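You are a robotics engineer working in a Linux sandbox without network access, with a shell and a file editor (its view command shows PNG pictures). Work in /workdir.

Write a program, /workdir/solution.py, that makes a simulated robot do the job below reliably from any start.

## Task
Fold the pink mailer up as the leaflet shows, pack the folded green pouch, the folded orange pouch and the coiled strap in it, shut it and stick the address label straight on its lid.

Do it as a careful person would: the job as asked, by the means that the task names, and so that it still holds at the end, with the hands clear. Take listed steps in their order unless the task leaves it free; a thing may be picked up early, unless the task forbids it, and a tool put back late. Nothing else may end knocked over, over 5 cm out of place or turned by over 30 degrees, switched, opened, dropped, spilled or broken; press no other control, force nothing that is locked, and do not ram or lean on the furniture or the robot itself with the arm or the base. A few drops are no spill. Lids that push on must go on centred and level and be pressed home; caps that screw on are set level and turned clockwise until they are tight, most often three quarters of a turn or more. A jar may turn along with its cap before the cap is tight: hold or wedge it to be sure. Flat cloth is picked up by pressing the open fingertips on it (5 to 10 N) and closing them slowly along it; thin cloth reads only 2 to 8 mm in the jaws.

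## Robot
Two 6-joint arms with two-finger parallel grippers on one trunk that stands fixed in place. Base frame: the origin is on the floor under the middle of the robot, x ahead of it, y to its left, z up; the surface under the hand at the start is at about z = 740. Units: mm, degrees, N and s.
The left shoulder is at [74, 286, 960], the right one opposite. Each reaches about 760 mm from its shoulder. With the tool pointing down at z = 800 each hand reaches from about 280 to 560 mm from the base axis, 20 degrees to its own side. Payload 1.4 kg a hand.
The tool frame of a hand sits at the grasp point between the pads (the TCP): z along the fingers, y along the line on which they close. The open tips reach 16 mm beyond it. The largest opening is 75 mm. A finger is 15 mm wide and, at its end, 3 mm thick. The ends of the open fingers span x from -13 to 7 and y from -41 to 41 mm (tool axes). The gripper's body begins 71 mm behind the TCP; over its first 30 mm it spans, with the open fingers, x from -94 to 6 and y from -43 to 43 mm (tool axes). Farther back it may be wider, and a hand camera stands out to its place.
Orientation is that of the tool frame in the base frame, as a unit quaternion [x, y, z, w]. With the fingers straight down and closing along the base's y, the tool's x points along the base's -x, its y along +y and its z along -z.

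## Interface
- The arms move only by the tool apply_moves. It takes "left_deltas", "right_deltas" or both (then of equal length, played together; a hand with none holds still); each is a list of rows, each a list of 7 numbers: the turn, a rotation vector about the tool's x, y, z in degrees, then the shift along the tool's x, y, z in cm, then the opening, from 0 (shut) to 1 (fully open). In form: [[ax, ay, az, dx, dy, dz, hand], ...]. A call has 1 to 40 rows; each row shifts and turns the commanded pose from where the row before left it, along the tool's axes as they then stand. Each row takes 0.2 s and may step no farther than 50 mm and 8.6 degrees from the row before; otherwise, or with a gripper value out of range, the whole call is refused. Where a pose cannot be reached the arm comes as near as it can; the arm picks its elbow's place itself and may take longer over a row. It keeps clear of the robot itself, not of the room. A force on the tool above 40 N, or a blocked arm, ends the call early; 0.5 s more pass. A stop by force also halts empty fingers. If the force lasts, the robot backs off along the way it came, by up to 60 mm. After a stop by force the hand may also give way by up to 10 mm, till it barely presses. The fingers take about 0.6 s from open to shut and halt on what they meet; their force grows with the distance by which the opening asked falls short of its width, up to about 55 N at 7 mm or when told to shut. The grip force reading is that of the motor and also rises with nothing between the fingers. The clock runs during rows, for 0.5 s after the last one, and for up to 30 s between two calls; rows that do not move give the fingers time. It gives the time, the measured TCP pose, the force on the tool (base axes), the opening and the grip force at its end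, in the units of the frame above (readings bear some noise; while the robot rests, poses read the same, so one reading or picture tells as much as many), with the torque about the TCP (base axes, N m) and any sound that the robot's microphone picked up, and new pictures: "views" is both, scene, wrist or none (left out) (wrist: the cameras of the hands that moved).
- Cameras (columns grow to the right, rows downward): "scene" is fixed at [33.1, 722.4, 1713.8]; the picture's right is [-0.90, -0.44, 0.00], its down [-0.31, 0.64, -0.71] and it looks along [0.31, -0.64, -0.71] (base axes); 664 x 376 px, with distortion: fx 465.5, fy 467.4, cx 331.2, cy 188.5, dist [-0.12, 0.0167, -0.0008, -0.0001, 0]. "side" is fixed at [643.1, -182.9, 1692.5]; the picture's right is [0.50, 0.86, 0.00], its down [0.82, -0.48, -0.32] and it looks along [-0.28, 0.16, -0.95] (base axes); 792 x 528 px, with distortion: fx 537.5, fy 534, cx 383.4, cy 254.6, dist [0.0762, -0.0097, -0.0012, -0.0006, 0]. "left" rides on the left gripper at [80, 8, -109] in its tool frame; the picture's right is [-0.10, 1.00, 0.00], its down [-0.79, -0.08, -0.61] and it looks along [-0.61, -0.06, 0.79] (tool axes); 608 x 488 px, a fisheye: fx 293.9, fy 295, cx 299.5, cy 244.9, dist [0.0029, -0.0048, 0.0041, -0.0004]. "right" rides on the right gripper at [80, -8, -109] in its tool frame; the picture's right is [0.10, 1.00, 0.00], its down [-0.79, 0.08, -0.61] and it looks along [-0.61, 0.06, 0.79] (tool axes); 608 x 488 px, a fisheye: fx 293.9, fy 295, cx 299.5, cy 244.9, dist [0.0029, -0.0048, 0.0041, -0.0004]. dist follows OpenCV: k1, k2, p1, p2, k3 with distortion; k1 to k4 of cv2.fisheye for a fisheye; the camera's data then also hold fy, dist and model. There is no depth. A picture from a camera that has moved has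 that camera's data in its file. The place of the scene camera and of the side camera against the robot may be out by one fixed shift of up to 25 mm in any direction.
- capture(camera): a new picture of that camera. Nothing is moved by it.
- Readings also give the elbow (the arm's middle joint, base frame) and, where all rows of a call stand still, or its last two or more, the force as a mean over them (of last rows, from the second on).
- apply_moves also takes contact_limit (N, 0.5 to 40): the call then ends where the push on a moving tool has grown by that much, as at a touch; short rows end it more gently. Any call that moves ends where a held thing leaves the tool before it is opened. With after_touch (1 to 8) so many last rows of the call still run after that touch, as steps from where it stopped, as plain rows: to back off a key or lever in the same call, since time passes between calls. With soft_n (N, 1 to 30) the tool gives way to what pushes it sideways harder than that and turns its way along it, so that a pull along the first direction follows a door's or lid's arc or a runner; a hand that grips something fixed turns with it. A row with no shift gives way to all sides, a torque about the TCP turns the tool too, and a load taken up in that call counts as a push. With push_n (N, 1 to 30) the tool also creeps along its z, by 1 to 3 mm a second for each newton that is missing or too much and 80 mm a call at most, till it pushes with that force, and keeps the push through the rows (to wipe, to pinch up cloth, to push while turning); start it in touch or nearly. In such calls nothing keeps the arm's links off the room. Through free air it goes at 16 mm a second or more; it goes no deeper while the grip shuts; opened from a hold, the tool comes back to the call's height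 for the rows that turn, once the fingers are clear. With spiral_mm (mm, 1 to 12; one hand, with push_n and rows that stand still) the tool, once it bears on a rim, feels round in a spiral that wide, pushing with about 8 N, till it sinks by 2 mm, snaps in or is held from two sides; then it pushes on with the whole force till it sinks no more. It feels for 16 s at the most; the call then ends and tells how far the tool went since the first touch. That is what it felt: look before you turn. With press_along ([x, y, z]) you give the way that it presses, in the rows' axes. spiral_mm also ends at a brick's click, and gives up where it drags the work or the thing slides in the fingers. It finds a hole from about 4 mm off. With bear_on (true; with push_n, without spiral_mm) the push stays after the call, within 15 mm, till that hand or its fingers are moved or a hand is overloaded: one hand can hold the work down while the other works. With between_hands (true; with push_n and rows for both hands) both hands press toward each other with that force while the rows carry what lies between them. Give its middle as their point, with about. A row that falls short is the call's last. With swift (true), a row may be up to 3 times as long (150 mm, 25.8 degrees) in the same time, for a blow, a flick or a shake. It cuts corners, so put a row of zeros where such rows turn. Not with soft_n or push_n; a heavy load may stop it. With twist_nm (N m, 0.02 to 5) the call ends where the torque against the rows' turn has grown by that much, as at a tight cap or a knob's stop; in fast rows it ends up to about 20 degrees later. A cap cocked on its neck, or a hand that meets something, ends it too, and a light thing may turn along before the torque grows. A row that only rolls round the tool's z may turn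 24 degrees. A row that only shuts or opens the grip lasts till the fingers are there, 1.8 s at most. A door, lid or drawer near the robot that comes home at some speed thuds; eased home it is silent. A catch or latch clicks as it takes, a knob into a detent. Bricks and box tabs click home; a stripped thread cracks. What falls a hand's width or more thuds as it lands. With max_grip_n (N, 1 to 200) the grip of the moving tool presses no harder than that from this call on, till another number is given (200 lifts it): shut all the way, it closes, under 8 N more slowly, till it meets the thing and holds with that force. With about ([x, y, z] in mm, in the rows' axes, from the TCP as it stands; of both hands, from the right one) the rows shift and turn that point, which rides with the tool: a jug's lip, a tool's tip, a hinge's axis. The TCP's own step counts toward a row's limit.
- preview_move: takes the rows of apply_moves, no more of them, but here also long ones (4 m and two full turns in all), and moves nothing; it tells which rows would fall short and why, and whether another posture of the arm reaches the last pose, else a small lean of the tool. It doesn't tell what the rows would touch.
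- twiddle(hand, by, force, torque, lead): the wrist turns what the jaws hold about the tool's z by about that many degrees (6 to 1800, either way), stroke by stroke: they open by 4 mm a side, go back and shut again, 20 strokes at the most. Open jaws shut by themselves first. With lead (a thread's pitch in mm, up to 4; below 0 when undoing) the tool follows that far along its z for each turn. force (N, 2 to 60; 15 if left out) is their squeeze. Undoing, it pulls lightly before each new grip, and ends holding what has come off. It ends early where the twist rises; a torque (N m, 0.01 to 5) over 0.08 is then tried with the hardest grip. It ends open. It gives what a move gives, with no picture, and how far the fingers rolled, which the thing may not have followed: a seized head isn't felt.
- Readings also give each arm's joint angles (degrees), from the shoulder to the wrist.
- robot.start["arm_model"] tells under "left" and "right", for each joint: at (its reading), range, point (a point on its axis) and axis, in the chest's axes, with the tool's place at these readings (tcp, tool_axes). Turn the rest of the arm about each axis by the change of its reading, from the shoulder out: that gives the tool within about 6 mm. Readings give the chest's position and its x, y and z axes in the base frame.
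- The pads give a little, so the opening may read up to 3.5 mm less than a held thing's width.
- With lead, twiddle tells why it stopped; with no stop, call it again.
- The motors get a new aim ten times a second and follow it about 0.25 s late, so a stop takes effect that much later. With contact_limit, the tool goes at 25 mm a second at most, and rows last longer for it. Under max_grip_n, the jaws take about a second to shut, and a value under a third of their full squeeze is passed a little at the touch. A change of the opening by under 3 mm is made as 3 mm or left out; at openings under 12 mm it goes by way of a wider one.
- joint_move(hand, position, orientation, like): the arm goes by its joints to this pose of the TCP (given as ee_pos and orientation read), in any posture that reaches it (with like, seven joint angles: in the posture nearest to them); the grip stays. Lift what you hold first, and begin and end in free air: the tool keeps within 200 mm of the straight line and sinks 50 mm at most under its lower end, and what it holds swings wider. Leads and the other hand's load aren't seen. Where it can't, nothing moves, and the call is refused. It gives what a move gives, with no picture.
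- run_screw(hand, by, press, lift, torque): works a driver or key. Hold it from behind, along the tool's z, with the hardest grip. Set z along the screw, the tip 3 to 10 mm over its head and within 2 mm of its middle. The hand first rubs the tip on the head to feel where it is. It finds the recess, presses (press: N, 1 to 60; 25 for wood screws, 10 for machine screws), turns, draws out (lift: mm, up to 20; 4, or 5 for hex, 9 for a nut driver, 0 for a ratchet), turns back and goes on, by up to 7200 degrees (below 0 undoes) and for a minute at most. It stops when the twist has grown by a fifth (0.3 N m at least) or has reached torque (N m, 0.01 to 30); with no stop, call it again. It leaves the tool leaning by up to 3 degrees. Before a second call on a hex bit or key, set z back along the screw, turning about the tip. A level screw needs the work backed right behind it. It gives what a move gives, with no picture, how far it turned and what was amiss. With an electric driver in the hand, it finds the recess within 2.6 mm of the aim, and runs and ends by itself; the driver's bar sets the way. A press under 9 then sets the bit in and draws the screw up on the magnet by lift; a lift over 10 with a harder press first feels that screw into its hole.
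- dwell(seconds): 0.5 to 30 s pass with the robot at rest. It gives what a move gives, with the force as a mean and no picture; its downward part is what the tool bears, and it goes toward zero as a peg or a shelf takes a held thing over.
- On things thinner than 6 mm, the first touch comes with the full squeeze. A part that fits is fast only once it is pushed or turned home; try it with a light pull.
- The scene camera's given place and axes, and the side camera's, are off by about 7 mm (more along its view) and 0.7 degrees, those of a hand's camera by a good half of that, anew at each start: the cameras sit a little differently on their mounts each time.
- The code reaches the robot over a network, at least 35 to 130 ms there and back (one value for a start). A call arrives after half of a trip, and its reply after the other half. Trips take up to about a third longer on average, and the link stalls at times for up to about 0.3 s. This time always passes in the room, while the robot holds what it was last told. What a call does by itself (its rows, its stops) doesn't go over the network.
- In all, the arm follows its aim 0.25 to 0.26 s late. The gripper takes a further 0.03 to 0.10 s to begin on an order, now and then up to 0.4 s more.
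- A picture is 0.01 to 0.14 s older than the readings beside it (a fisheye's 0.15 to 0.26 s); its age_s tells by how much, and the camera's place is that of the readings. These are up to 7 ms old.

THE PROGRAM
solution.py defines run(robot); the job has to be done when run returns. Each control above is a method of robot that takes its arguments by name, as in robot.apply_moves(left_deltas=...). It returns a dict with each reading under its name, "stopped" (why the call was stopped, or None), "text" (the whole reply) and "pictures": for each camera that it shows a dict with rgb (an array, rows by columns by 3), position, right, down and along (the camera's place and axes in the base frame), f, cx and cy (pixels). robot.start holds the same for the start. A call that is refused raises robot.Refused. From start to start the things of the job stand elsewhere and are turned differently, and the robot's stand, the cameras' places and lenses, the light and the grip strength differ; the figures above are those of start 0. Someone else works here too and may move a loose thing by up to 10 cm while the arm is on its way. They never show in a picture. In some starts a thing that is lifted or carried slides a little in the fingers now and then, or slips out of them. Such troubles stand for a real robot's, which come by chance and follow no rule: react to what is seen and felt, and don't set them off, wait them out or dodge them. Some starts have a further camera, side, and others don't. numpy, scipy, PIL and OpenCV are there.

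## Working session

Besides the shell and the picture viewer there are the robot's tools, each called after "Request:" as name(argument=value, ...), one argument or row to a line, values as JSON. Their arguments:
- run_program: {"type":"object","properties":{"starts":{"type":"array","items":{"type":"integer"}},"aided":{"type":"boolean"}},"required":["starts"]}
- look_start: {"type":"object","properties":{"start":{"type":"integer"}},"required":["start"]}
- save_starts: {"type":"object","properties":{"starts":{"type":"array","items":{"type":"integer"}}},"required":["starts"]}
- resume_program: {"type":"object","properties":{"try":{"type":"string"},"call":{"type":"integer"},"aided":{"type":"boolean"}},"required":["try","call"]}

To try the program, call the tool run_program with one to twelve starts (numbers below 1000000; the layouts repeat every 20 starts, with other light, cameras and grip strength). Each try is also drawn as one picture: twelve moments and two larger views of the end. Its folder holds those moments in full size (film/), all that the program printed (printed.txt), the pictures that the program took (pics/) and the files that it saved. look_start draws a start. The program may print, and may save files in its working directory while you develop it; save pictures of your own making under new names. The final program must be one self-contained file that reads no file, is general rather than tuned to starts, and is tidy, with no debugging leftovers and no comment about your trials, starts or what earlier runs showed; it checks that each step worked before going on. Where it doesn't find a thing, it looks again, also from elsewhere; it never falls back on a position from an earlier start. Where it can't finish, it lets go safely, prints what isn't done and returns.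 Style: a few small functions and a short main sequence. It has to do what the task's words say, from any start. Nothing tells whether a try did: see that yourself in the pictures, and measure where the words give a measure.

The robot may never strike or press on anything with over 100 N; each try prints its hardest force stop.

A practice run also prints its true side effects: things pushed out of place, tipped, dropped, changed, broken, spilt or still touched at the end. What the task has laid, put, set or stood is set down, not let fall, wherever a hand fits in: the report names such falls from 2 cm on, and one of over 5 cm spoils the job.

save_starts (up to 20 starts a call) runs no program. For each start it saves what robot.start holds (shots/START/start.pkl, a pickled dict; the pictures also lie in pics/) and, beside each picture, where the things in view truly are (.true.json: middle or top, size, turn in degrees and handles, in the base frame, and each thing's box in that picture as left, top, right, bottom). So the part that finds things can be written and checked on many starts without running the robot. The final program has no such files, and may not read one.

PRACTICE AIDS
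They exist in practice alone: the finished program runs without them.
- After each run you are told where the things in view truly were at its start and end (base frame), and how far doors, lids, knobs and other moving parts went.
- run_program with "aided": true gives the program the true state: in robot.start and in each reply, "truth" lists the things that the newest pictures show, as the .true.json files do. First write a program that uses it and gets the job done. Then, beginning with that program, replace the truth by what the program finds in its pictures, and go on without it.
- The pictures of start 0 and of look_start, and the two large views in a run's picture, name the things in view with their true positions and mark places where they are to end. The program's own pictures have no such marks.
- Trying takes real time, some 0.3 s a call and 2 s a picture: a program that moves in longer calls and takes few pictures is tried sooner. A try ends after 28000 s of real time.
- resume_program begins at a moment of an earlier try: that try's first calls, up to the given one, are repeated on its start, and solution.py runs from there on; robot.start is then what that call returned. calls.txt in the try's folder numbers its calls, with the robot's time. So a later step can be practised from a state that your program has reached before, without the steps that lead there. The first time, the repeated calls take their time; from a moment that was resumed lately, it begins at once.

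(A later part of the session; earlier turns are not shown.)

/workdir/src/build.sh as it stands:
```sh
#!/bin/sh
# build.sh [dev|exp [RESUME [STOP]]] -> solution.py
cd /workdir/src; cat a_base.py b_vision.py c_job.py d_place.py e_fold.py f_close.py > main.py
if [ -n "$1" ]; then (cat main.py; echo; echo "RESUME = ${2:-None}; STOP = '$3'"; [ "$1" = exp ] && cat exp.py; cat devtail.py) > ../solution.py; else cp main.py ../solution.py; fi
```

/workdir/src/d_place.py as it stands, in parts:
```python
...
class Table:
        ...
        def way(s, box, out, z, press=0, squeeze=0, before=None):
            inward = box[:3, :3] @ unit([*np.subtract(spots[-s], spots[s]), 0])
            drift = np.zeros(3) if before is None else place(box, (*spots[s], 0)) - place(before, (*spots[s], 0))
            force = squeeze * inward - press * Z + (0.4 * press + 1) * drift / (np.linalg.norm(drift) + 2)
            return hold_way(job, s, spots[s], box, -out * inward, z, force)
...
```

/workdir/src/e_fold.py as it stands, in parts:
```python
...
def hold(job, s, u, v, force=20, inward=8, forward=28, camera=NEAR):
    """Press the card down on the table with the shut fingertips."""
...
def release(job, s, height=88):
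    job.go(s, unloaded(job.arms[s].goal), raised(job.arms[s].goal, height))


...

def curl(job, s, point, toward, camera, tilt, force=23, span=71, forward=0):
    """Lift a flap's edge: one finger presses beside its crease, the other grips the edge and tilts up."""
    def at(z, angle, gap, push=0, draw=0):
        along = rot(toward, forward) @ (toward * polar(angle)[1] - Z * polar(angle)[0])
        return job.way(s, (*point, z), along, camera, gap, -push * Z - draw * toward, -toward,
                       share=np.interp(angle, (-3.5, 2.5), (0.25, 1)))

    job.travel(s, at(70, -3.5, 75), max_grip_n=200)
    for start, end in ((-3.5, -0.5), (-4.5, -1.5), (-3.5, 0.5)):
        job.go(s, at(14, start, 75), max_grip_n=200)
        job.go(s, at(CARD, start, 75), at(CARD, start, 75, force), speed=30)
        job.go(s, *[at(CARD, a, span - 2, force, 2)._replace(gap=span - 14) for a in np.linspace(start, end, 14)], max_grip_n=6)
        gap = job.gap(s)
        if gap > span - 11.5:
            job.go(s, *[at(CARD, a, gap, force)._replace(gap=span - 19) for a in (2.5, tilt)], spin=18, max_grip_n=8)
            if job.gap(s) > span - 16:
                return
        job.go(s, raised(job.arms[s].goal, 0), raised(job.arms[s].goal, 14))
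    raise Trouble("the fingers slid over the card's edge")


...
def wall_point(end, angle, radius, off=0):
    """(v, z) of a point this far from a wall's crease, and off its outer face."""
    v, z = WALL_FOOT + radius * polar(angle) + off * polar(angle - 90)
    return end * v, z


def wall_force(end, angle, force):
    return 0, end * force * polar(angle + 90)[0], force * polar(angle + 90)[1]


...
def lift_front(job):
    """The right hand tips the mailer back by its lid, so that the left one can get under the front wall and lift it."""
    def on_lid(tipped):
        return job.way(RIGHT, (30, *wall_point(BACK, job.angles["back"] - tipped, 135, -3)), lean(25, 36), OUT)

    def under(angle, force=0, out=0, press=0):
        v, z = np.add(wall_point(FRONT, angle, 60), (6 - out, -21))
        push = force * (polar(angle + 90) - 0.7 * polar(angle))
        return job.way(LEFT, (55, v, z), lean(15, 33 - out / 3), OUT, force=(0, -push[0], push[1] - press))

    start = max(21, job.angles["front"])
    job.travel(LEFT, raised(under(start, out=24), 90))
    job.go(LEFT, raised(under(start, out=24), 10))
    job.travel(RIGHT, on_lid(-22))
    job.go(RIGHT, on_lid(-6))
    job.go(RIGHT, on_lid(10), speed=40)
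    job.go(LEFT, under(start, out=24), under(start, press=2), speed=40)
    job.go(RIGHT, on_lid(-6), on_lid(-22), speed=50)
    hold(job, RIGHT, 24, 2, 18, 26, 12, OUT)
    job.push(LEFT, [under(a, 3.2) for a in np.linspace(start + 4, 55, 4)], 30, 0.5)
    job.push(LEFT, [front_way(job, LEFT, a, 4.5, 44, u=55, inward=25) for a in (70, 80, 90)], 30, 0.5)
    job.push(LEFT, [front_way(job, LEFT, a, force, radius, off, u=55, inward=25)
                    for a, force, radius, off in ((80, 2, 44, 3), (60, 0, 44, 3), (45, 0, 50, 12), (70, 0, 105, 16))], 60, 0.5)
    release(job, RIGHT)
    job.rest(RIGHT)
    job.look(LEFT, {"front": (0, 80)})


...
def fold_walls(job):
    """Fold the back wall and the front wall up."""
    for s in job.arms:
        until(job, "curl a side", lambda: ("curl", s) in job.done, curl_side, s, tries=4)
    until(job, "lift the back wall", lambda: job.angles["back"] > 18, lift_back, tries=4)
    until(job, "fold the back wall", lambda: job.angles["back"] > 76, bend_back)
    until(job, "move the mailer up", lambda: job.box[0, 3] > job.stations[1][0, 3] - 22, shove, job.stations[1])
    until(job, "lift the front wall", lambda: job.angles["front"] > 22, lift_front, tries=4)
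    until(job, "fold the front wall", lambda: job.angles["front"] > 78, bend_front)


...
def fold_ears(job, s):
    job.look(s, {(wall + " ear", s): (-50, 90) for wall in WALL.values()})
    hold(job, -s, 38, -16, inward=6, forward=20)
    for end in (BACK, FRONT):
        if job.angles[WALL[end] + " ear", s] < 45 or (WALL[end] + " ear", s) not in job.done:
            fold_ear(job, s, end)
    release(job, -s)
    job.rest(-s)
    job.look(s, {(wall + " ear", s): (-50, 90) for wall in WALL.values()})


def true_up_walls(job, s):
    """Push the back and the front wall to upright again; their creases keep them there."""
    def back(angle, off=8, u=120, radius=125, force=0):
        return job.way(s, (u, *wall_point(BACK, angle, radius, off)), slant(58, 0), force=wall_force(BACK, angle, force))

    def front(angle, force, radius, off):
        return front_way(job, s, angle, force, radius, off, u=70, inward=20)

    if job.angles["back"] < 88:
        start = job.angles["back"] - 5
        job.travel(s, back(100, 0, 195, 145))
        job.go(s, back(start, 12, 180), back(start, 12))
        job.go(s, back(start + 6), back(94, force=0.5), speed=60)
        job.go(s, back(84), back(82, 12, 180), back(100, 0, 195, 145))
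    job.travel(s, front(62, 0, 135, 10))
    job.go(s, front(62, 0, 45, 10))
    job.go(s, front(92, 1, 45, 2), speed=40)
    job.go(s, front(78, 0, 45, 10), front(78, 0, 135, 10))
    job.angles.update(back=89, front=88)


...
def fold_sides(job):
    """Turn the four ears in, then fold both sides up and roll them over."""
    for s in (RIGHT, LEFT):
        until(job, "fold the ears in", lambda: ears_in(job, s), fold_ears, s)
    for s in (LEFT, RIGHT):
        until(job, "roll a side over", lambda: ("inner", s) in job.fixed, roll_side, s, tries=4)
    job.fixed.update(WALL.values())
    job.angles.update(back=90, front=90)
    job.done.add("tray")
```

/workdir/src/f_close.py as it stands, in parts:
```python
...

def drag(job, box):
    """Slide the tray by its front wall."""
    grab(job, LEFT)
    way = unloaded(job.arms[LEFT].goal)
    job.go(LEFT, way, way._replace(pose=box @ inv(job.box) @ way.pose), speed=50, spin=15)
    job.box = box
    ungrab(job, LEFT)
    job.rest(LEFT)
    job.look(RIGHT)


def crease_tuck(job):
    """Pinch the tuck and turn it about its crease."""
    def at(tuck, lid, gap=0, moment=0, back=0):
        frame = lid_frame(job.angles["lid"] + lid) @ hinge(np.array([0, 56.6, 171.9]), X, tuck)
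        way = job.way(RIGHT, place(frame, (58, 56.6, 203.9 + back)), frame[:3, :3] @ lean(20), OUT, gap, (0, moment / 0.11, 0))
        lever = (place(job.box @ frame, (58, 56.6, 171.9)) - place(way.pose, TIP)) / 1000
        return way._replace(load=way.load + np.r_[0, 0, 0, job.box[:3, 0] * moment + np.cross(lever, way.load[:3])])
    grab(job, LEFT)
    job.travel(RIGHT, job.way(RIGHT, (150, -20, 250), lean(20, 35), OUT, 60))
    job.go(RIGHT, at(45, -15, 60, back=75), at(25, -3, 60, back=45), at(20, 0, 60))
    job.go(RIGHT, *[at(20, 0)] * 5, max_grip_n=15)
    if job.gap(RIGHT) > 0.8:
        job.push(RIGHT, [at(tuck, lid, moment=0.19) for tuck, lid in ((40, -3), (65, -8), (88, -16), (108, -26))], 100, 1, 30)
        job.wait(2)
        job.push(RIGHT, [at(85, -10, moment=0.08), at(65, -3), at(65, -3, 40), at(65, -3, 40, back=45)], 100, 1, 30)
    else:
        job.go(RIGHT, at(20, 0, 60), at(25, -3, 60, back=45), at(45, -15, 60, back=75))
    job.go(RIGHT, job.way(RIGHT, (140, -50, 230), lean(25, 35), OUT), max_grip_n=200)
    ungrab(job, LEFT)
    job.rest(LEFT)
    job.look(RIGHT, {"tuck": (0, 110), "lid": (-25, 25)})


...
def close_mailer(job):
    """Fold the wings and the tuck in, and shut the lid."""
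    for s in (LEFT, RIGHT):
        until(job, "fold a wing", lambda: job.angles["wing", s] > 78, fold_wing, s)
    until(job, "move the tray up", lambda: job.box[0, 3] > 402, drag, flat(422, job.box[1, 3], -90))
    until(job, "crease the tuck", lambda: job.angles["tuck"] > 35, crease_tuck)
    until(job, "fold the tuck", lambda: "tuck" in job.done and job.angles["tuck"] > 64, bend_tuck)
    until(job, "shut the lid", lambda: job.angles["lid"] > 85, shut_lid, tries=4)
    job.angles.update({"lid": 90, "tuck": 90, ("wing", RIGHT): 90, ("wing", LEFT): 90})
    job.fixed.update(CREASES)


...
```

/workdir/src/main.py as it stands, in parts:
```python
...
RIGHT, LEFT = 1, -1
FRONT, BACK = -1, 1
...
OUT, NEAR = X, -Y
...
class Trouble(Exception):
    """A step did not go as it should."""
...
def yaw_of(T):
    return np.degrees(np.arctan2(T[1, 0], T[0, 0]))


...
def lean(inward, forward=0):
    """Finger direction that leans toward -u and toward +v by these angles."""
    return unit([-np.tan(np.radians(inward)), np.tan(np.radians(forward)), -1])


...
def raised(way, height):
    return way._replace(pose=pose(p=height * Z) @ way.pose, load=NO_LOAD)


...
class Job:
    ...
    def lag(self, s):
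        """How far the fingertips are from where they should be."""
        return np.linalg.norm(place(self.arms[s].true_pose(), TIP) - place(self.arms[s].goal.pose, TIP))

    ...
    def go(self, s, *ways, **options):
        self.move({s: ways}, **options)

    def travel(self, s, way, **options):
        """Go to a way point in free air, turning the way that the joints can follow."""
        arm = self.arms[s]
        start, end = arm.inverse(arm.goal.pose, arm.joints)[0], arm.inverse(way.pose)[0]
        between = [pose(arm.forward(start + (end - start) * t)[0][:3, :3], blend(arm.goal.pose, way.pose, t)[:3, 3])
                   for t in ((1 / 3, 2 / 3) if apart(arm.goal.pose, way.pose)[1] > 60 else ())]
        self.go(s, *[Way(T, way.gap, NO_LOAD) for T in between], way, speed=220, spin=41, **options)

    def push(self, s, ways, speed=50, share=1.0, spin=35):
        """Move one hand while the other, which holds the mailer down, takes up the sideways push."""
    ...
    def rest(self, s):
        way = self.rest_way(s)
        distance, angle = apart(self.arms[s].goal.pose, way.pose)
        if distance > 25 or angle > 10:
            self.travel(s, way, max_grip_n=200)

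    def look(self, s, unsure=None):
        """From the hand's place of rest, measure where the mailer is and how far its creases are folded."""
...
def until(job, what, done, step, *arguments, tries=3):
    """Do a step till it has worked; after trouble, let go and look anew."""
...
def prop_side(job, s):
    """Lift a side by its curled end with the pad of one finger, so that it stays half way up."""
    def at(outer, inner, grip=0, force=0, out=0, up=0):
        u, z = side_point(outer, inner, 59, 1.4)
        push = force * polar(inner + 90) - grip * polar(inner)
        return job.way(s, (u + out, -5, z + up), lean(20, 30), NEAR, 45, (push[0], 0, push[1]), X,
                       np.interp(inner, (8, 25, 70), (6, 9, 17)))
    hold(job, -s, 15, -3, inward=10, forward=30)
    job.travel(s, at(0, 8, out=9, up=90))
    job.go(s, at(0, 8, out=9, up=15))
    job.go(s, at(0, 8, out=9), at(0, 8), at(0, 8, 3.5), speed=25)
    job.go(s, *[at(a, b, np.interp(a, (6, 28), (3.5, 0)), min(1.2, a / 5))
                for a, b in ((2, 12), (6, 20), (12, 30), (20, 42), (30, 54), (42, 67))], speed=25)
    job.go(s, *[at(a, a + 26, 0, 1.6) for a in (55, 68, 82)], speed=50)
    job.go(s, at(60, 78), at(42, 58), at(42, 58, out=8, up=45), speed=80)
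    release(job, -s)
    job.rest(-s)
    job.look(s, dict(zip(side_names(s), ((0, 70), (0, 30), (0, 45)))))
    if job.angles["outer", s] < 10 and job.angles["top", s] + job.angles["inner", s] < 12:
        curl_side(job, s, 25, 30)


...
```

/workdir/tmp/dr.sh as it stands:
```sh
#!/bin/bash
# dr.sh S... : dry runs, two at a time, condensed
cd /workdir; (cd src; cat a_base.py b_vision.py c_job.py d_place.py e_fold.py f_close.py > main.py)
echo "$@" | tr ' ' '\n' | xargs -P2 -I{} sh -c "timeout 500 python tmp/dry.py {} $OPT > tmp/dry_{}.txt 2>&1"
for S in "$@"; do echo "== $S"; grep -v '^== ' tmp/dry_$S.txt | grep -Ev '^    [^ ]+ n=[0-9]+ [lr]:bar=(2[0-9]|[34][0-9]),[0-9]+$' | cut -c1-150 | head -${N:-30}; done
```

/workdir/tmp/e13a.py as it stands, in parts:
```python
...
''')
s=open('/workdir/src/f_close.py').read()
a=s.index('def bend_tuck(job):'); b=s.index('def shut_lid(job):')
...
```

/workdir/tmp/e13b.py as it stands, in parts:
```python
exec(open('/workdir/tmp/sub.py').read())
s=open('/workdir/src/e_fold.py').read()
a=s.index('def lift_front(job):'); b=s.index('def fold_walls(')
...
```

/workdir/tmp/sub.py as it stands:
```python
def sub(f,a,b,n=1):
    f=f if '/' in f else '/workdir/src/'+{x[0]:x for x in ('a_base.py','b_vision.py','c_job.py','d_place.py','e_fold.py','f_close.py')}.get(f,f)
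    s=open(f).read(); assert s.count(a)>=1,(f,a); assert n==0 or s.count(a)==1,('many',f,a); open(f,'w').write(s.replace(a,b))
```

```bash
cd /workdir; cat > tmp/e1.py <<'E'
exec(open('/workdir/tmp/sub.py').read())
s=open('src/e_fold.py').read()
a=s.index('    def under(angle, force=0, out=0, press=0):'); b=s.index('    release(job, RIGHT)\n    job.rest(RIGHT)\n    job.look(LEFT, {"front": (0, 80)})')
s=s[:a]+'''    def under(angle, force=0, out=0):
        v, z = wall_point(FRONT, angle, np.interp(angle, (20, 60), (52, 47)), np.interp(angle, (20, 70), (13, 3)))
        return job.way(LEFT, (66, v - out, z), lean(np.interp(angle, (45, 90), (18, 31)), 33 - out / 3), OUT,
                       force=wall_force(FRONT, max(42, angle - 12), force))

    start = max(19, job.angles["front"] - 5)
    job.travel(LEFT, raised(under(start, out=22), 90))
    job.go(LEFT, raised(under(start, out=22), 10))
    job.travel(RIGHT, on_lid(-22))
    job.go(RIGHT, on_lid(-6))
    job.go(RIGHT, on_lid(15), speed=40)
    job.go(LEFT, under(start, out=22), under(start), speed=40)
    job.go(RIGHT, on_lid(-6), on_lid(-22), speed=50)
    hold(job, RIGHT, 20, -2, 19, 26, 10, OUT)
    job.push(LEFT, [under(a, 3.5) for a in np.linspace(start, 55, 5)], 30, 0.5)
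    job.push(LEFT, [under(a, 4.5) for a in (70, 82, 92)], 30, 0.5)
    job.push(LEFT, [under(80, 2), under(62), under(52, out=12), raised(under(52, out=16), 65)], 60, 0.5)
'''+s[b:]
open('src/e_fold.py','w').write(s)
sub('e','lambda: job.angles["front"] > 22, lift_front','lambda: job.angles["front"] > 37, lift_front')
sub('e','hold(job, -s, 38, -16, inward=6, forward=20)\n    if again','hold(job, -s, 44, -16, inward=7, forward=20)\n    if again')
# drag moves to e_fold
f=open('src/f_close.py').read(); a=f.index('def drag(job, box):'); b=f.index('def crease_tuck')
drag=f[a:b]; open('src/f_close.py','w').write(f[:a]+f[b:])
sub('e','def curl(job, s, point',drag.replace('Slide the tray','Slide the mailer')+'''def straighten(job):
    """Turn the mailer back square to the robot, so that both arms keep their reach."""
    until(job, "straighten the mailer", lambda: abs(yaw_of(job.box) + 90) < 5.5, drag, job.stations[1])


def curl(job, s, point''')
sub('e','''    for s in (RIGHT, LEFT):
        until(job, "fold the ears in"''','''    for s in (RIGHT, LEFT):
        straighten(job)
        until(job, "fold the ears in"''')
sub('e','''    for s in (LEFT, RIGHT):
        until(job, "roll a side over"''','''    for s in (LEFT, RIGHT):
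        straighten(job)
        until(job, "roll a side over"''')
sub('e','''        job.go(s, back(start + 6), back(94, force=0.5), speed=60)
''','''        if job.lag(s) > 15:
            raise Trouble("the finger did not get behind the lid")
        job.go(s, back(start + 6), back(94, force=0.5), speed=60)
''')
E
python tmp/e1.py
OPT=hits N=170 bash tmp/dr.sh 11 5 | grep -E "==|lift_front|bend_front|roll_side|seat|true_up|time|Stop|Error"
```

```text
== 11
    lift_front:1485 n=7 r:lid=-7,fin+1,6 r:tuck=-12,fin-1,6
    lift_front:1487 n=9 r:lid=-8,fin-1,0 r:tuck=-7,fin-1,0
    bend_front:1508 n=14 l:front=-2,fin-1,4 l:Lfront ear=-1,fin-1,4
    roll_side:1689>hold:1281 n=9 r:Rfront ear=7,body,2
    roll_side:1693>true_up_walls:1585 n=5 l:Lwing=1,fin-1,2
    roll_side:1693>true_up_walls:1586 n=7 l:Lwing=0,fin-1,0
    roll_side:1694>raise_side:1646 n=11 l:Linner=-2,fin+1,2
    roll_side:1694>raise_side:1649 n=8 r:tuck=4,wrist,0 l:Linner=-12,fin+1,6
    roll_side:1694>raise_side:1649 n=2 l:Linner=-14,fin+1,1 r:tuck=5,wrist,0 l:Lwing=0,fin-1,1
    roll_side:1694>raise_side:1649 n=2 l:Linner=-17,body,1 l:Lwing=0,fin-1,0 r:tuck=4,wrist,1
    roll_side:1694>raise_side:1649 n=2 l:Linner=-19,body,0 r:tuck=4,wrist,0
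    roll_side:1694>raise_side:1649 n=5 l:Linner=-16,body,0 r:tuck=4,wrist,0 l:Louter=1,fin+1,4 l:Ltop=-2,fin+1,4
    roll_side:1696>seat_side:1669 n=11 l:Louter=-2,fin+1,0 l:Ltop=-7,fin+1,0 l:Linner=-12,fin+1,10 r:tuck=4,wrist,0 l:Lfront ear=0,fin+1,10 l:Lback ea
    roll_side:1696>seat_side:1671 n=4 r:tuck=4,wrist,0
    roll_side:1696>seat_side:1673 n=8 l:Linner=-13,fin+1,6 l:Lfront ear=-4,fin+1,6 l:Lback ear=-4,fin+1,6
    roll_side:1696>seat_side:1681 n=3 l:Linner=-7,fin-1,0
    roll_side:1700>release:1285 n=6 r:tuck=7,wrist,0
    roll_side:1688>prop_side:1610>hold:1281 n=9 l:front=6,body,2
    roll_side:1688>prop_side:1618>release:1285 n=10 l:front=6,body,0
    roll_side:1689>hold:1281 n=9 l:Louter=6,body,2 l:Ltop=5,body,2 l:Linner=6,body,2
    roll_side:1694>raise_side:1646 n=11 r:Rinner=-2,fin-1,2
    roll_side:1694>raise_side:1649 n=8 l:Louter=6,body,0 l:Ltop=5,body,0 l:Linner=6,body,0 l:tuck=6,wrist,0 r:Rinner=-12,fin-1,6
    roll_side:1694>raise_side:1649 n=2 r:Rinner=-14,fin-1,1 l:Louter=6,body,0 l:Ltop=5,body,0 l:Linner=6,body,0 l:tuck=6,wrist,0 r:Rwing=0,fin+1,1
    roll_side:1694>raise_side:1649 n=2 r:Rwing=0,fin+1,0 r:Rinner=-17,body,1 l:Louter=6,body,0 l:Ltop=5,body,0 l:Linner=6,body,0 l:tuck=6,wrist,0
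    roll_side:1694>raise_side:1649 n=2 r:Rinner=-19,body,0 l:Louter=6,body,0 l:Ltop=5,body,0 l:Linner=6,body,0 l:tuck=6,wrist,0
    roll_side:1694>raise_side:1649 n=5 r:Rinner=-16,body,0 l:Louter=6,body,0 l:Ltop=5,body,0 l:Linner=6,body,0 l:tuck=6,wrist,0 r:Router=1,fin-1,4 r:R
    roll_side:1696>seat_side:1669 n=11 r:Router=-2,fin-1,0 r:Rtop=-7,fin-1,0 r:Rinner=-11,fin-1,10 l:Louter=6,body,0 l:Ltop=5,body,0 l:Linner=6,body,0
    roll_side:1696>seat_side:1671 n=4 l:Louter=6,body,0 l:Ltop=5,body,0 l:Linner=6,body,0 l:tuck=6,wrist,0
    roll_side:1696>seat_side:1673 n=8 r:Rinner=-14,fin+1,6 r:Rfront ear=-4,fin-1,6 r:Rback ear=-4,fin-1,6
    roll_side:1696>seat_side:1681 n=3 r:Rinner=-7,fin+1,0
    roll_side:1700>release:1285 n=6 l:Louter=6,body,0 l:Ltop=5,body,0 l:Linner=6,body,0
time 858 calls 520 cpu 19
== 5
    lift_front:1485 n=7 r:lid=-7,fin+1,6 r:tuck=-12,fin-1,6
    lift_front:1487 n=9 r:lid=-8,fin-1,0 r:tuck=-7,fin-1,0
    bend_front:1508 n=14 l:front=-2,fin-1,4 l:Lfront ear=-1,fin-1,4
    roll_side:1689>hold:1281 n=9 r:Rfront ear=7,body,2
    roll_side:1693>true_up_walls:1585 n=5 l:Lwing=1,fin-1,2
    roll_side:1693>true_up_walls:1586 n=7 l:Lwing=0,fin-1,0
    roll_side:1694>raise_side:1646 n=11 l:Linner=-2,fin+1,2
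    roll_side:1694>raise_side:1649 n=8 r:tuck=0,wrist,0 l:Linner=-12,fin+1,6
    roll_side:1694>raise_side:1649 n=2 l:Linner=-14,fin+1,1 r:tuck=0,wrist,0 l:Lwing=0,fin-1,1
    roll_side:1694>raise_side:1649 n=2 l:Linner=-17,body,1 l:Lwing=0,fin-1,0 r:tuck=0,wrist,0
    roll_side:1694>raise_side:1649 n=2 l:Linner=-19,body,0 r:tuck=0,wrist,0
    roll_side:1694>raise_side:1649 n=5 l:Linner=-16,body,0 r:tuck=0,wrist,0 l:Louter=1,fin+1,4 l:Ltop=-2,fin+1,4
    roll_side:1696>seat_side:1669 n=11 l:Louter=-2,fin+1,0 l:Ltop=-7,fin+1,0 l:Linner=-12,fin+1,10 r:tuck=0,wrist,0 l:Lfront ear=0,fin+1,10 l:Lback ea
    roll_side:1696>seat_side:1671 n=4 r:tuck=0,wrist,0
    roll_side:1696>seat_side:1673 n=8 l:Linner=-13,fin+1,6 l:Lfront ear=-4,fin+1,6 l:Lback ear=-4,fin+1,6
    roll_side:1696>seat_side:1681 n=3 l:Linner=-7,fin-1,0
    roll_side:1700>release:1285 n=6 r:tuck=3,wrist,0
    roll_side:1688>prop_side:1610>hold:1281 n=9 l:front=6,body,2
    roll_side:1688>prop_side:1616 n=10 ARMS=-1,fin+1|wrist,9
    roll_side:1688>prop_side:1618>release:1285 n=10 l:front=6,body,0
    roll_side:1689>hold:1281 n=9 l:Louter=6,body,2 l:Ltop=5,body,2 l:Linner=6,body,2
    roll_side:1694>raise_side:1646 n=11 r:Rinner=-2,fin-1,2
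    roll_side:1694>raise_side:1649 n=8 l:Louter=6,body,0 l:Ltop=5,body,0 l:Linner=6,body,0 r:Rinner=-12,fin-1,6
    roll_side:1694>raise_side:1649 n=2 r:Rinner=-14,fin-1,1 l:Louter=6,body,0 l:Ltop=5,body,0 l:Linner=6,body,0 r:Rwing=0,fin+1,1
    roll_side:1694>raise_side:1649 n=2 r:Rwing=0,fin+1,0 r:Rinner=-17,body,1 l:Louter=6,body,0 l:Ltop=5,body,0 l:Linner=6,body,0
    roll_side:1694>raise_side:1649 n=2 r:Rinner=-19,body,0 l:Louter=6,body,0 l:Ltop=5,body,0 l:Linner=6,body,0
    roll_side:1694>raise_side:1649 n=5 r:Rinner=-16,body,0 l:Louter=6,body,0 l:Ltop=5,body,0 l:Linner=6,body,0 r:Router=1,fin-1,4 r:Rtop=-2,fin-1,4
    roll_side:1696>seat_side:1669 n=11 r:Router=-2,fin-1,0 r:Rtop=-7,fin-1,0 r:Rinner=-11,fin-1,10 l:Louter=6,body,0 l:Ltop=5,body,0 l:Linner=6,body,0
    roll_side:1696>seat_side:1671 n=4 l:Louter=6,body,0 l:Ltop=5,body,0 l:Linner=6,body,0
    roll_side:1696>seat_side:1673 n=8 r:Rinner=-14,fin+1,6 r:Rfront ear=-4,fin-1,6 r:Rback ear=-4,fin-1,6
    roll_side:1696>seat_side:1681 n=3 r:Rinner=-7,fin+1,0
    roll_side:1700>release:1285 n=6 l:Louter=6,body,0 l:Ltop=5,body,0 l:Linner=6,body,0
time 911 calls 552 cpu 20
```

```bash
cd /workdir; python - <<'E'
exec(open('/workdir/tmp/sub.py').read())
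sub('e','hold(job, -s, 15, -3, inward=10, forward=30)','hold(job, -s, 16, -3, inward=13, forward=29)')
E
OPT=hits N=170 bash tmp/dr.sh 5 0 | grep -E "==|ARMS|prop_side|ik=|time|Stop|Error"; sh src/build.sh dev
```

```text
== 5
    curl_side:1352>uncurl:1344 n=11 l:ik=-3,j3,10
    roll_side:1688>prop_side:1610>hold:1281 n=9 l:front=6,body,2
    roll_side:1688>prop_side:1618>release:1285 n=10 l:front=6,body,0
    crease_tuck:1764 n=12 l:front=-1,fin+1,0 r:ik=0,j3,11 r:Rwing=-2,fin+1,11
    stick_label:1960>take_label:1934 n=2 l:ik=2,j2,1
    stick_label:1960>take_label:1935 n=5 l:ik=2,j2,0 l:feeder=7,tip+1|feeder,4
    stick_label:1969>label_in_hand:1947 n=6 ARMS=-1,cam|body,2
    stick_label:1969>label_in_hand:1950 n=6 ARMS=-1,cam|body,0
time 911 calls 552 cpu 20
== 0
    curl_side:1352>uncurl:1344 n=11 l:ik=-13,j3,10
    curl_side:1355>rest:797>travel:743 n=14 l:ik=-2,j3,0
    lift_back:1416>curl:1328>travel:743 n=5 l:ik=-8,j2,4
    lift_back:1416>curl:1330 n=2 l:ik=-8,j2,0
    lift_back:1416>curl:1331 n=10 l:ik=-8,j2,0
    lift_back:1416>curl:1332 n=14 l:ik=-1,j2,0
    fold_ears:1565>fold_ear:1551 n=10 r:ik=1,j5,9
    roll_side:1688>prop_side:1610>hold:1281 n=9 l:front=6,body,2
    roll_side:1688>prop_side:1618>release:1285 n=10 l:front=6,body,0
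    crease_tuck:1764 n=12 l:front=-1,fin+1,0 r:ik=-2,j3,11 r:Rwing=-2,fin+1,11
time 894 calls 542 cpu 20
```

Request:
run_program(
  starts=[0,5,7,8,10,11,12,15,17,19],
  aided=true,
)

```text
start 0: the program ran to its end; ended at 526 s after 351 calls; force stops 0; side effects: none; picture: runs/084_start0/film.png
truly, at the start (base frame, mm): pink mailer middle [322.0, 18.0, 741.0], turned -101.0 degrees; folded green pouch middle [537.0, -334.0, 749.0], turned -61.0 degrees; pink mailer inside top [326.0, 17.0, 743.0], turned -101.0 degrees; folded orange pouch middle [294.0, -346.0, 749.0], turned -180.0 degrees; coiled strap middle [521.0, -231.0, 749.0], turned 83.0 degrees; address label middle [503.0, 215.0, 815.0], turned -86.0 degrees; pink mailer front wall middle [237.0, 35.0, 741.0], turned to 0.0 degrees (shut 90.0, open 0.0); pink mailer right inner wall middle [284.0, -172.0, 741.0], turned to 0.0 degrees (shut 90.0, open 0.0); pink mailer right wall top middle [291.0, -139.0, 741.0], turned to 0.0 degrees (shut 90.0, open 0.0); pink mailer left front ear middle [260.0, 150.0, 741.0], turned to -0.0 degrees (shut 90.0, open 0.0); pink mailer left outer wall middle [346.0, 142.0, 741.0], turned to -0.0 degrees (shut 90.0, open 0.0); pink mailer right outer wall middle [297.0, -106.0, 741.0], turned to -0.0 degrees (shut 90.0, open 0.0); pink mailer right back ear middle [383.0, -114.0, 741.0], turned to 0.0 degrees (shut 90.0, open 0.0); pink mailer right front ear middle [215.0, -81.0, 741.0], turned to -0.0 degrees (shut 90.0, open 0.0); pink mailer back wall middle [407.0, 1.0, 741.0], turned to -0.0 degrees (shut 90.0, open 0.0); pink mailer left wall top middle [353.0, 175.0, 741.0], turned to 0.0 degrees (shut 90.0, open 0.0)
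truly, at the end (base frame, mm): pink mailer middle [473.0, -144.0, 741.0], turned -68.0 degrees; folded green pouch middle [489.0, -475.0, 749.0], turned 8.0 degrees; pink mailer inside top [477.0, -143.0, 743.0], turned -68.0 degrees; folded orange pouch middle [368.0, -476.0, 749.0], turned 179.0 degrees; coiled strap middle [411.0, -573.0, 749.0], turned 94.0 degrees; address label middle [503.0, 215.0, 815.0], turned -86.0 degrees; pink mailer left lid wing middle [512.0, -13.0, 854.0], turned to 0.0 degrees (shut 90.0, open 0.0); pink mailer left inner wall middle [400.0, 34.0, 748.0], turned to 11.0 degrees (shut 90.0, open 0.0); pink mailer left wall top middle [412.0, 4.0, 742.0], turned to 0.8 degrees (shut 90.0, open 0.0); pink mailer right front ear middle [439.0, -286.0, 742.0], turned to -0.0 degrees (shut 90.0, open 0.0); pink mailer left back ear middle [494.0, -10.0, 768.0], turned to -15.9 degrees (shut 90.0, open 0.0); pink mailer left outer wall middle [425.0, -28.0, 742.0], turned to 0.0 degrees (shut 90.0, open 0.0); pink mailer left front ear middle [349.0, -69.0, 742.0], turned to 1.0 degrees (shut 90.0, open 0.0); pink mailer right wall top middle [535.0, -293.0, 742.0], turned to 1.5 degrees (shut 90.0, open 0.0); pink mailer right outer wall middle [522.0, -261.0, 742.0], turned to 0.5 degrees (shut 90.0, open 0.0); pink mailer right inner wall middle [547.0, -323.0, 748.0], turned to 8.2 degrees (shut 90.0, open 0.0)
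truly, parts that move: pink mailer front wall turns from 90 (shut) to 0 (open) degrees: 0 at the start, 0 to 1.2 on the way, 0.2 at the end; pink mailer right inner wall turns from 90 (shut) to 0 (open) degrees: 0 at the start, 0 to 25.5 on the way, 8.2 at the end; pink mailer right wall top turns from 90 (shut) to 0 (open) degrees: 0 at the start, 0 to 15.5 on the way, 1.5 at the end; pink mailer left front ear turns from 90 (shut) to 0 (open) degrees: -0 at the start, -0 to 1.9 on the way, 1 at the end; pink mailer left outer wall turns from 90 (shut) to 0 (open) degrees: -0 at the start, -0.1 to 2.1 on the way, 0 at the end; pink mailer right outer wall turns from 90 (shut) to 0 (open) degrees: -0 at the start, -0.1 to 0.5 on the way, 0.5 at the end; pink mailer right back ear turns from 90 (shut) to 0 (open) degrees: 0 at the start, -44 to 0.1 on the way, -15.8 at the end; pink mailer right front ear turns from 90 (shut) to 0 (open) degrees: -0 at the start, -0 to -0 on the way, -0 at the end
Stopped: could not lift the front wall. Not done: fold walls, fold sides, pack, close mailer, label mailer.

start 5: the program ran to its end; ended at 482 s after 313 calls; force stops 0; side effects: none; picture: runs/084_start5/film.png
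truly, at the start (base frame, mm): pink mailer middle [429.0, -98.0, 741.0], turned 22.0 degrees; folded green pouch middle [445.0, -383.0, 749.0], turned -138.0 degrees; pink mailer inside top [428.0, -94.0, 743.0], turned 22.0 degrees; folded orange pouch middle [319.0, -340.0, 749.0], turned 15.0 degrees; coiled strap middle [621.0, -200.0, 749.0], turned 158.0 degrees; address label middle [398.0, 289.0, 815.0], turned -101.0 degrees; pink mailer left lid wing middle [266.0, 23.0, 741.0], turned to 0.0 degrees (shut 90.0, open 0.0); pink mailer left front ear middle [352.0, -221.0, 741.0], turned to -0.0 degrees (shut 90.0, open 0.0); pink mailer lid middle [365.0, 62.0, 741.0], turned to -0.0 degrees (shut 90.0, open 0.0); pink mailer left back ear middle [289.0, -62.0, 741.0], turned to 0.0 degrees (shut 90.0, open 0.0); pink mailer tuck flap middle [335.0, 138.0, 741.0], turned to -0.0 degrees (shut 90.0, open 0.0); pink mailer front wall middle [462.0, -178.0, 741.0], turned to 0.0 degrees (shut 90.0, open 0.0); pink mailer left outer wall middle [312.0, -145.0, 741.0], turned to -0.0 degrees (shut 90.0, open 0.0); pink mailer back wall middle [397.0, -17.0, 741.0], turned to -0.0 degrees (shut 90.0, open 0.0); pink mailer left wall top middle [281.0, -157.0, 741.0], turned to 0.0 degrees (shut 90.0, open 0.0); pink mailer left inner wall middle [250.0, -170.0, 741.0], turned to 0.0 degrees (shut 90.0, open 0.0)
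truly, at the end (base frame, mm): pink mailer middle [439.0, -91.0, 741.0], turned -96.0 degrees; folded green pouch middle [495.0, -432.0, 749.0], turned -167.0 degrees; pink mailer inside top [443.0, -91.0, 743.0], turned -96.0 degrees; folded orange pouch middle [378.0, -470.0, 749.0], turned 1.0 degrees; coiled strap middle [465.0, -537.0, 749.0], turned 174.0 degrees; address label middle [398.0, 289.0, 815.0], turned -101.0 degrees; pink mailer left front ear middle [366.0, 34.0, 746.0], turned to 1.1 degrees (shut 90.0, open 0.0); pink mailer right inner wall middle [419.0, -283.0, 746.0], turned to 8.3 degrees (shut 90.0, open 0.0); pink mailer right wall top middle [423.0, -251.0, 742.0], turned to 0.4 degrees (shut 90.0, open 0.0); pink mailer right front ear middle [342.0, -199.0, 745.0], turned to 0.0 degrees (shut 90.0, open 0.0); pink mailer right outer wall middle [426.0, -217.0, 742.0], turned to 0.2 degrees (shut 90.0, open 0.0); pink mailer right lid wing middle [518.0, -207.0, 853.0], turned to 0.0 degrees (shut 90.0, open 0.0); pink mailer left inner wall middle [459.0, 101.0, 746.0], turned to 7.8 degrees (shut 90.0, open 0.0); pink mailer left wall top middle [455.0, 68.0, 742.0], turned to 0.7 degrees (shut 90.0, open 0.0); pink mailer left outer wall middle [452.0, 35.0, 742.0], turned to 0.0 degrees (shut 90.0, open 0.0); pink mailer right back ear middle [496.0, -214.0, 768.0], turned to -10.6 degrees (shut 90.0, open 0.0)
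truly, parts that move: pink mailer left lid wing turns from 90 (shut) to 0 (open) degrees: 0 at the start, 0 to 0.2 on the way, 0 at the end; pink mailer left front ear turns from 90 (shut) to 0 (open) degrees: -0 at the start, -0 to 2 on the way, 1.1 at the end; pink mailer lid turns from 90 (shut) to 0 (open) degrees: -0 at the start, -0 to 10.2 on the way, 0.1 at the end; pink mailer left back ear turns from 90 (shut) to 0 (open) degrees: 0 at the start, -32.5 to 7.6 on the way, -14.4 at the end; pink mailer tuck flap turns from 90 (shut) to 0 (open) degrees: -0 at the start, -0 to 0.1 on the way, 0.1 at the end; pink mailer front wall turns from 90 (shut) to 0 (open) degrees: 0 at the start, 0 to 7.9 on the way, 7.8 at the end; pink mailer left outer wall turns from 90 (shut) to 0 (open) degrees: -0 at the start, -0.1 to 2.2 on the way, 0 at the end; pink mailer back wall turns from 90 (shut) to 0 (open) degrees: -0 at the start, -0 to 149.3 on the way, 73.1 at the end
Stopped: could not lift the front wall. Not done: fold walls, fold sides, pack, close mailer, label mailer.

start 7: the program ran to its end; ended at 224 s after 167 calls; force stops 0; side effects: none; picture: runs/084_start7/film.png
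truly, at the start (base frame, mm): pink mailer middle [373.0, 73.0, 741.0], turned -71.0 degrees; folded green pouch middle [603.0, -192.0, 749.0], turned 157.0 degrees; pink mailer inside top [377.0, 74.0, 743.0], turned -71.0 degrees; folded orange pouch middle [429.0, -267.0, 749.0], turned 166.0 degrees; coiled strap middle [681.0, -70.0, 749.0], turned 79.0 degrees; address label middle [565.0, 396.0, 815.0], turned -108.0 degrees; pink mailer left front ear middle [254.0, 157.0, 741.0], turned to -0.0 degrees (shut 90.0, open 0.0); pink mailer left outer wall middle [333.0, 193.0, 741.0], turned to -0.0 degrees (shut 90.0, open 0.0); pink mailer front wall middle [291.0, 45.0, 741.0], turned to 0.0 degrees (shut 90.0, open 0.0); pink mailer left wall top middle [322.0, 225.0, 741.0], turned to 0.0 degrees (shut 90.0, open 0.0); pink mailer left back ear middle [417.0, 211.0, 741.0], turned to 0.0 degrees (shut 90.0, open 0.0); pink mailer back wall middle [456.0, 101.0, 741.0], turned to -0.0 degrees (shut 90.0, open 0.0); pink mailer left inner wall middle [311.0, 256.0, 741.0], turned to 0.0 degrees (shut 90.0, open 0.0); pink mailer right front ear middle [329.0, -66.0, 741.0], turned to -0.0 degrees (shut 90.0, open 0.0); pink mailer right outer wall middle [414.0, -47.0, 741.0], turned to -0.0 degrees (shut 90.0, open 0.0); pink mailer left lid wing middle [503.0, 229.0, 741.0], turned to 0.0 degrees (shut 90.0, open 0.0)
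truly, at the end (base frame, mm): pink mailer middle [373.0, 73.0, 741.0], turned -71.0 degrees; folded green pouch middle [499.0, -422.0, 749.0], turned -165.0 degrees; pink mailer inside top [377.0, 74.0, 743.0], turned -71.0 degrees; folded orange pouch middle [425.0, -340.0, 749.0], turned -155.0 degrees; coiled strap middle [719.0, -70.0, 749.0], turned 91.0 degrees; address label middle [565.0, 396.0, 815.0], turned -108.0 degrees; pink mailer left inner wall middle [311.0, 256.0, 741.0], turned to 0.0 degrees (shut 90.0, open 0.0); pink mailer left wall top middle [322.0, 225.0, 741.0], turned to 0.0 degrees (shut 90.0, open 0.0); pink mailer right front ear middle [329.0, -66.0, 741.0], turned to -0.0 degrees (shut 90.0, open 0.0); pink mailer left outer wall middle [333.0, 193.0, 741.0], turned to -0.0 degrees (shut 90.0, open 0.0); pink mailer left back ear middle [417.0, 211.0, 741.0], turned to 0.0 degrees (shut 90.0, open 0.0); pink mailer right wall top middle [424.0, -79.0, 741.0], turned to 0.0 degrees (shut 90.0, open 0.0); pink mailer right outer wall middle [414.0, -47.0, 741.0], turned to -0.0 degrees (shut 90.0, open 0.0); pink mailer left front ear middle [254.0, 157.0, 741.0], turned to -0.0 degrees (shut 90.0, open 0.0); pink mailer right inner wall middle [435.0, -111.0, 741.0], turned to 0.0 degrees (shut 90.0, open 0.0); pink mailer front wall middle [291.0, 45.0, 741.0], turned to 0.0 degrees (shut 90.0, open 0.0)
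truly, parts that move: pink mailer left front ear turns from 90 (shut) to 0 (open) degrees: -0 at the start, -0 to -0 on the way, -0 at the end; pink mailer left outer wall turns from 90 (shut) to 0 (open) degrees: -0 at the start, -0 to -0 on the way, -0 at the end; pink mailer front wall turns from 90 (shut) to 0 (open) degrees: 0 at the start, 0 to 0 on the way, 0 at the end; pink mailer left wall top turns from 90 (shut) to 0 (open) degrees: 0 at the start, 0 to 0 on the way, 0 at the end; pink mailer left back ear turns from 90 (shut) to 0 (open) degrees: 0 at the start, 0 to 0 on the way, 0 at the end; pink mailer back wall turns from 90 (shut) to 0 (open) degrees: -0 at the start, -0 to -0 on the way, -0 at the end; pink mailer left inner wall turns from 90 (shut) to 0 (open) degrees: 0 at the start, 0 to 0 on the way, 0 at the end; pink mailer right front ear turns from 90 (shut) to 0 (open) degrees: -0 at the start, -0 to -0 on the way, -0 at the end
set the strap aside: could not grip the strap
set the strap aside: no grip on the strap is within reach
set the strap aside: no grip on the strap is within reach
Stopped: could not set the strap aside. Not done: make room, fold walls, fold sides, pack, close mailer, label mailer.

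start 8: the program ran to its end; ended at 748 s after 460 calls; force stops 0; side effects: none; picture: runs/084_start8/film.png
truly, at the start (base frame, mm): pink mailer middle [270.0, 82.0, 741.0], turned -106.0 degrees; folded green pouch middle [364.0, -282.0, 749.0], turned 103.0 degrees; pink mailer inside top [274.0, 81.0, 743.0], turned -106.0 degrees; folded orange pouch middle [226.0, -296.0, 749.0], turned 157.0 degrees; coiled strap middle [231.0, -198.0, 749.0], turned -46.0 degrees; address label middle [428.0, 273.0, 815.0], turned -83.0 degrees; pink mailer back wall middle [354.0, 59.0, 741.0], turned to -0.0 degrees (shut 90.0, open 0.0); pink mailer left back ear middle [385.0, 172.0, 741.0], turned to 0.0 degrees (shut 90.0, open 0.0); pink mailer left outer wall middle [305.0, 204.0, 741.0], turned to -0.0 degrees (shut 90.0, open 0.0); pink mailer front wall middle [187.0, 106.0, 741.0], turned to 0.0 degrees (shut 90.0, open 0.0); pink mailer lid middle [436.0, 36.0, 741.0], turned to -0.0 degrees (shut 90.0, open 0.0); pink mailer left wall top middle [314.0, 237.0, 741.0], turned to 0.0 degrees (shut 90.0, open 0.0); pink mailer right back ear middle [321.0, -54.0, 741.0], turned to 0.0 degrees (shut 90.0, open 0.0); pink mailer left lid wing middle [466.0, 138.0, 741.0], turned to 0.0 degrees (shut 90.0, open 0.0); pink mailer left front ear middle [220.0, 219.0, 741.0], turned to -0.0 degrees (shut 90.0, open 0.0); pink mailer right outer wall middle [236.0, -39.0, 741.0], turned to -0.0 degrees (shut 90.0, open 0.0)
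truly, at the end (base frame, mm): pink mailer middle [274.0, -40.0, 741.0], turned -142.0 degrees; folded green pouch middle [492.0, -489.0, 749.0], turned -172.0 degrees; pink mailer inside top [277.0, -43.0, 743.0], turned -142.0 degrees; folded orange pouch middle [387.0, -470.0, 749.0], turned -178.0 degrees; coiled strap middle [383.0, -574.0, 749.0], turned -59.0 degrees; address label middle [428.0, 273.0, 815.0], turned -83.0 degrees; pink mailer left inner wall middle [385.0, 46.0, 824.0], turned to 8.0 degrees (shut 90.0, open 0.0); pink mailer left lid wing middle [409.0, -40.0, 855.0], turned to 0.4 degrees (shut 90.0, open 0.0); pink mailer left wall top middle [383.0, 44.0, 791.0], turned to 28.1 degrees (shut 90.0, open 0.0); pink mailer left front ear middle [330.0, 42.0, 771.0], turned to 86.8 degrees (shut 90.0, open 0.0); pink mailer lid middle [324.0, -105.0, 855.0], turned to -0.9 degrees (shut 90.0, open 0.0); pink mailer left back ear middle [373.0, -12.0, 775.0], turned to 84.0 degrees (shut 90.0, open 0.0); pink mailer left outer wall middle [366.0, 31.0, 765.0], turned to 48.9 degrees (shut 90.0, open 0.0); pink mailer front wall middle [240.0, 5.0, 772.0], turned to 90.3 degrees (shut 90.0, open 0.0); pink mailer tuck flap middle [336.0, -120.0, 934.0], turned to -0.2 degrees (shut 90.0, open 0.0); pink mailer back wall middle [313.0, -90.0, 771.0], turned to 77.6 degrees (shut 90.0, open 0.0)
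truly, parts that move: pink mailer back wall turns from 90 (shut) to 0 (open) degrees: -0 at the start, -0.1 to 149.4 on the way, 77.6 at the end; pink mailer left back ear turns from 90 (shut) to 0 (open) degrees: 0 at the start, -33 to 149.9 on the way, 84 at the end; pink mailer left outer wall turns from 90 (shut) to 0 (open) degrees: -0 at the start, -0.1 to 90.4 on the way, 48.9 at the end; pink mailer front wall turns from 90 (shut) to 0 (open) degrees: 0 at the start, 0 to 152.3 on the way, 90.3 at the end; pink mailer lid turns from 90 (shut) to 0 (open) degrees: -0 at the start, -1.3 to 10.2 on the way, -0.9 at the end; pink mailer left wall top turns from 90 (shut) to 0 (open) degrees: 0 at the start, 0 to 92.2 on the way, 28.1 at the end; pink mailer right back ear turns from 90 (shut) to 0 (open) degrees: 0 at the start, -33 to 148.3 on the way, 82.6 at the end; pink mailer left lid wing turns from 90 (shut) to 0 (open) degrees: 0 at the start, 0 to 8.6 on the way, 0.4 at the end
roll a side over: stopped in row 2 (left hand): the arm was blocked (hand on something outside); the commanded pose is now the measured one
roll a side over: the mailer is not seen clearly
Stopped: the mailer is not seen clearly. Not done: fold sides, pack, close mailer, label mailer.

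start 10: the program ran to its end; ended at 1125 s after 663 calls; force stops 0; side effects: none; picture: runs/084_start10/film.png
truly, at the start (base frame, mm): pink mailer middle [313.0, 71.0, 741.0], turned -98.0 degrees; folded green pouch middle [635.0, -221.0, 749.0], turned 103.0 degrees; pink mailer inside top [317.0, 70.0, 743.0], turned -98.0 degrees; folded orange pouch middle [494.0, -282.0, 749.0], turned -168.0 degrees; coiled strap middle [522.0, -165.0, 749.0], turned -100.0 degrees; address label middle [445.0, 348.0, 815.0], turned -122.0 degrees; pink mailer front wall middle [227.0, 83.0, 741.0], turned to 0.0 degrees (shut 90.0, open 0.0); pink mailer right front ear middle [211.0, -33.0, 741.0], turned to -0.0 degrees (shut 90.0, open 0.0); pink mailer left front ear middle [245.0, 199.0, 741.0], turned to -0.0 degrees (shut 90.0, open 0.0); pink mailer right outer wall middle [295.0, -55.0, 741.0], turned to -0.0 degrees (shut 90.0, open 0.0); pink mailer back wall middle [399.0, 58.0, 741.0], turned to -0.0 degrees (shut 90.0, open 0.0); pink mailer left outer wall middle [331.0, 196.0, 741.0], turned to -0.0 degrees (shut 90.0, open 0.0); pink mailer right wall top middle [290.0, -88.0, 741.0], turned to 0.0 degrees (shut 90.0, open 0.0); pink mailer left wall top middle [336.0, 229.0, 741.0], turned to 0.0 degrees (shut 90.0, open 0.0); pink mailer right back ear middle [381.0, -58.0, 741.0], turned to 0.0 degrees (shut 90.0, open 0.0); pink mailer left back ear middle [414.0, 175.0, 741.0], turned to 0.0 degrees (shut 90.0, open 0.0)
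truly, at the end (base frame, mm): pink mailer middle [392.0, -75.0, 741.0], turned -118.0 degrees; folded green pouch middle [426.0, -68.0, 752.0], turned -117.0 degrees; folded orange pouch middle [428.0, -68.0, 770.0], turned -116.0 degrees; coiled strap middle [399.0, -136.0, 752.0], turned 38.0 degrees; address label middle [389.0, -100.0, 802.0], turned -118.0 degrees; pink mailer right wall top middle [348.0, -157.0, 803.0], turned to 83.8 degrees (shut 90.0, open 0.0); pink mailer left wall top middle [435.0, 7.0, 803.0], turned to 84.2 degrees (shut 90.0, open 0.0); pink mailer left front ear middle [407.0, 22.0, 771.0], turned to 89.5 degrees (shut 90.0, open 0.0); pink mailer right outer wall middle [346.0, -160.0, 772.0], turned to 89.6 degrees (shut 90.0, open 0.0); pink mailer right lid wing middle [353.0, -149.0, 778.0], turned to 92.7 degrees (shut 90.0, open 0.0); pink mailer right inner wall middle [350.0, -153.0, 773.0], turned to 95.5 degrees (shut 90.0, open 0.0); pink mailer left lid wing middle [432.0, -1.0, 778.0], turned to 90.7 degrees (shut 90.0, open 0.0); pink mailer left outer wall middle [437.0, 10.0, 772.0], turned to 89.6 degrees (shut 90.0, open 0.0); pink mailer left inner wall middle [433.0, 4.0, 773.0], turned to 95.1 degrees (shut 90.0, open 0.0); pink mailer left back ear middle [462.0, -8.0, 770.0], turned to 89.5 degrees (shut 90.0, open 0.0); pink mailer front wall middle [341.0, -48.0, 772.0], turned to 89.2 degrees (shut 90.0, open 0.0)
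truly, parts that move: pink mailer front wall turns from 90 (shut) to 0 (open) degrees: 0 at the start, 0 to 148.3 on the way, 89.2 at the end; pink mailer right front ear turns from 90 (shut) to 0 (open) degrees: -0 at the start, -33.2 to 157.4 on the way, 89.5 at the end; pink mailer left front ear turns from 90 (shut) to 0 (open) degrees: -0 at the start, -33.2 to 151 on the way, 89.5 at the end; pink mailer right outer wall turns from 90 (shut) to 0 (open) degrees: -0 at the start, -0.1 to 90.4 on the way, 89.6 at the end; pink mailer back wall turns from 90 (shut) to 0 (open) degrees: -0 at the start, -0 to 149.3 on the way, 91.2 at the end; pink mailer left outer wall turns from 90 (shut) to 0 (open) degrees: -0 at the start, -0.1 to 90.5 on the way, 89.6 at the end; pink mailer right wall top turns from 90 (shut) to 0 (open) degrees: 0 at the start, 0 to 98.7 on the way, 83.8 at the end; pink mailer left wall top turns from 90 (shut) to 0 (open) degrees: 0 at the start, 0 to 98.6 on the way, 84.2 at the end
fold the front wall: the finger slid off the front wall
The mailer is folded, packed, shut and labelled.

start 11: the program ran to its end; ended at 522 s after 387 calls; force stops 0; side effects: none; picture: runs/084_start11/film.png
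truly, at the start (base frame, mm): pink mailer middle [441.0, 37.0, 741.0], turned -71.0 degrees; folded green pouch middle [677.0, -193.0, 749.0], turned -27.0 degrees; pink mailer inside top [445.0, 39.0, 743.0], turned -71.0 degrees; folded orange pouch middle [480.0, -387.0, 749.0], turned -152.0 degrees; coiled strap middle [487.0, -268.0, 749.0], turned -118.0 degrees; address label middle [625.0, 338.0, 815.0], turned -78.0 degrees; pink mailer left inner wall middle [377.0, 220.0, 741.0], turned to 0.0 degrees (shut 90.0, open 0.0); pink mailer left wall top middle [388.0, 189.0, 741.0], turned to 0.0 degrees (shut 90.0, open 0.0); pink mailer left outer wall middle [399.0, 157.0, 741.0], turned to -0.0 degrees (shut 90.0, open 0.0); pink mailer left front ear middle [321.0, 119.0, 741.0], turned to -0.0 degrees (shut 90.0, open 0.0); pink mailer left back ear middle [483.0, 177.0, 741.0], turned to 0.0 degrees (shut 90.0, open 0.0)
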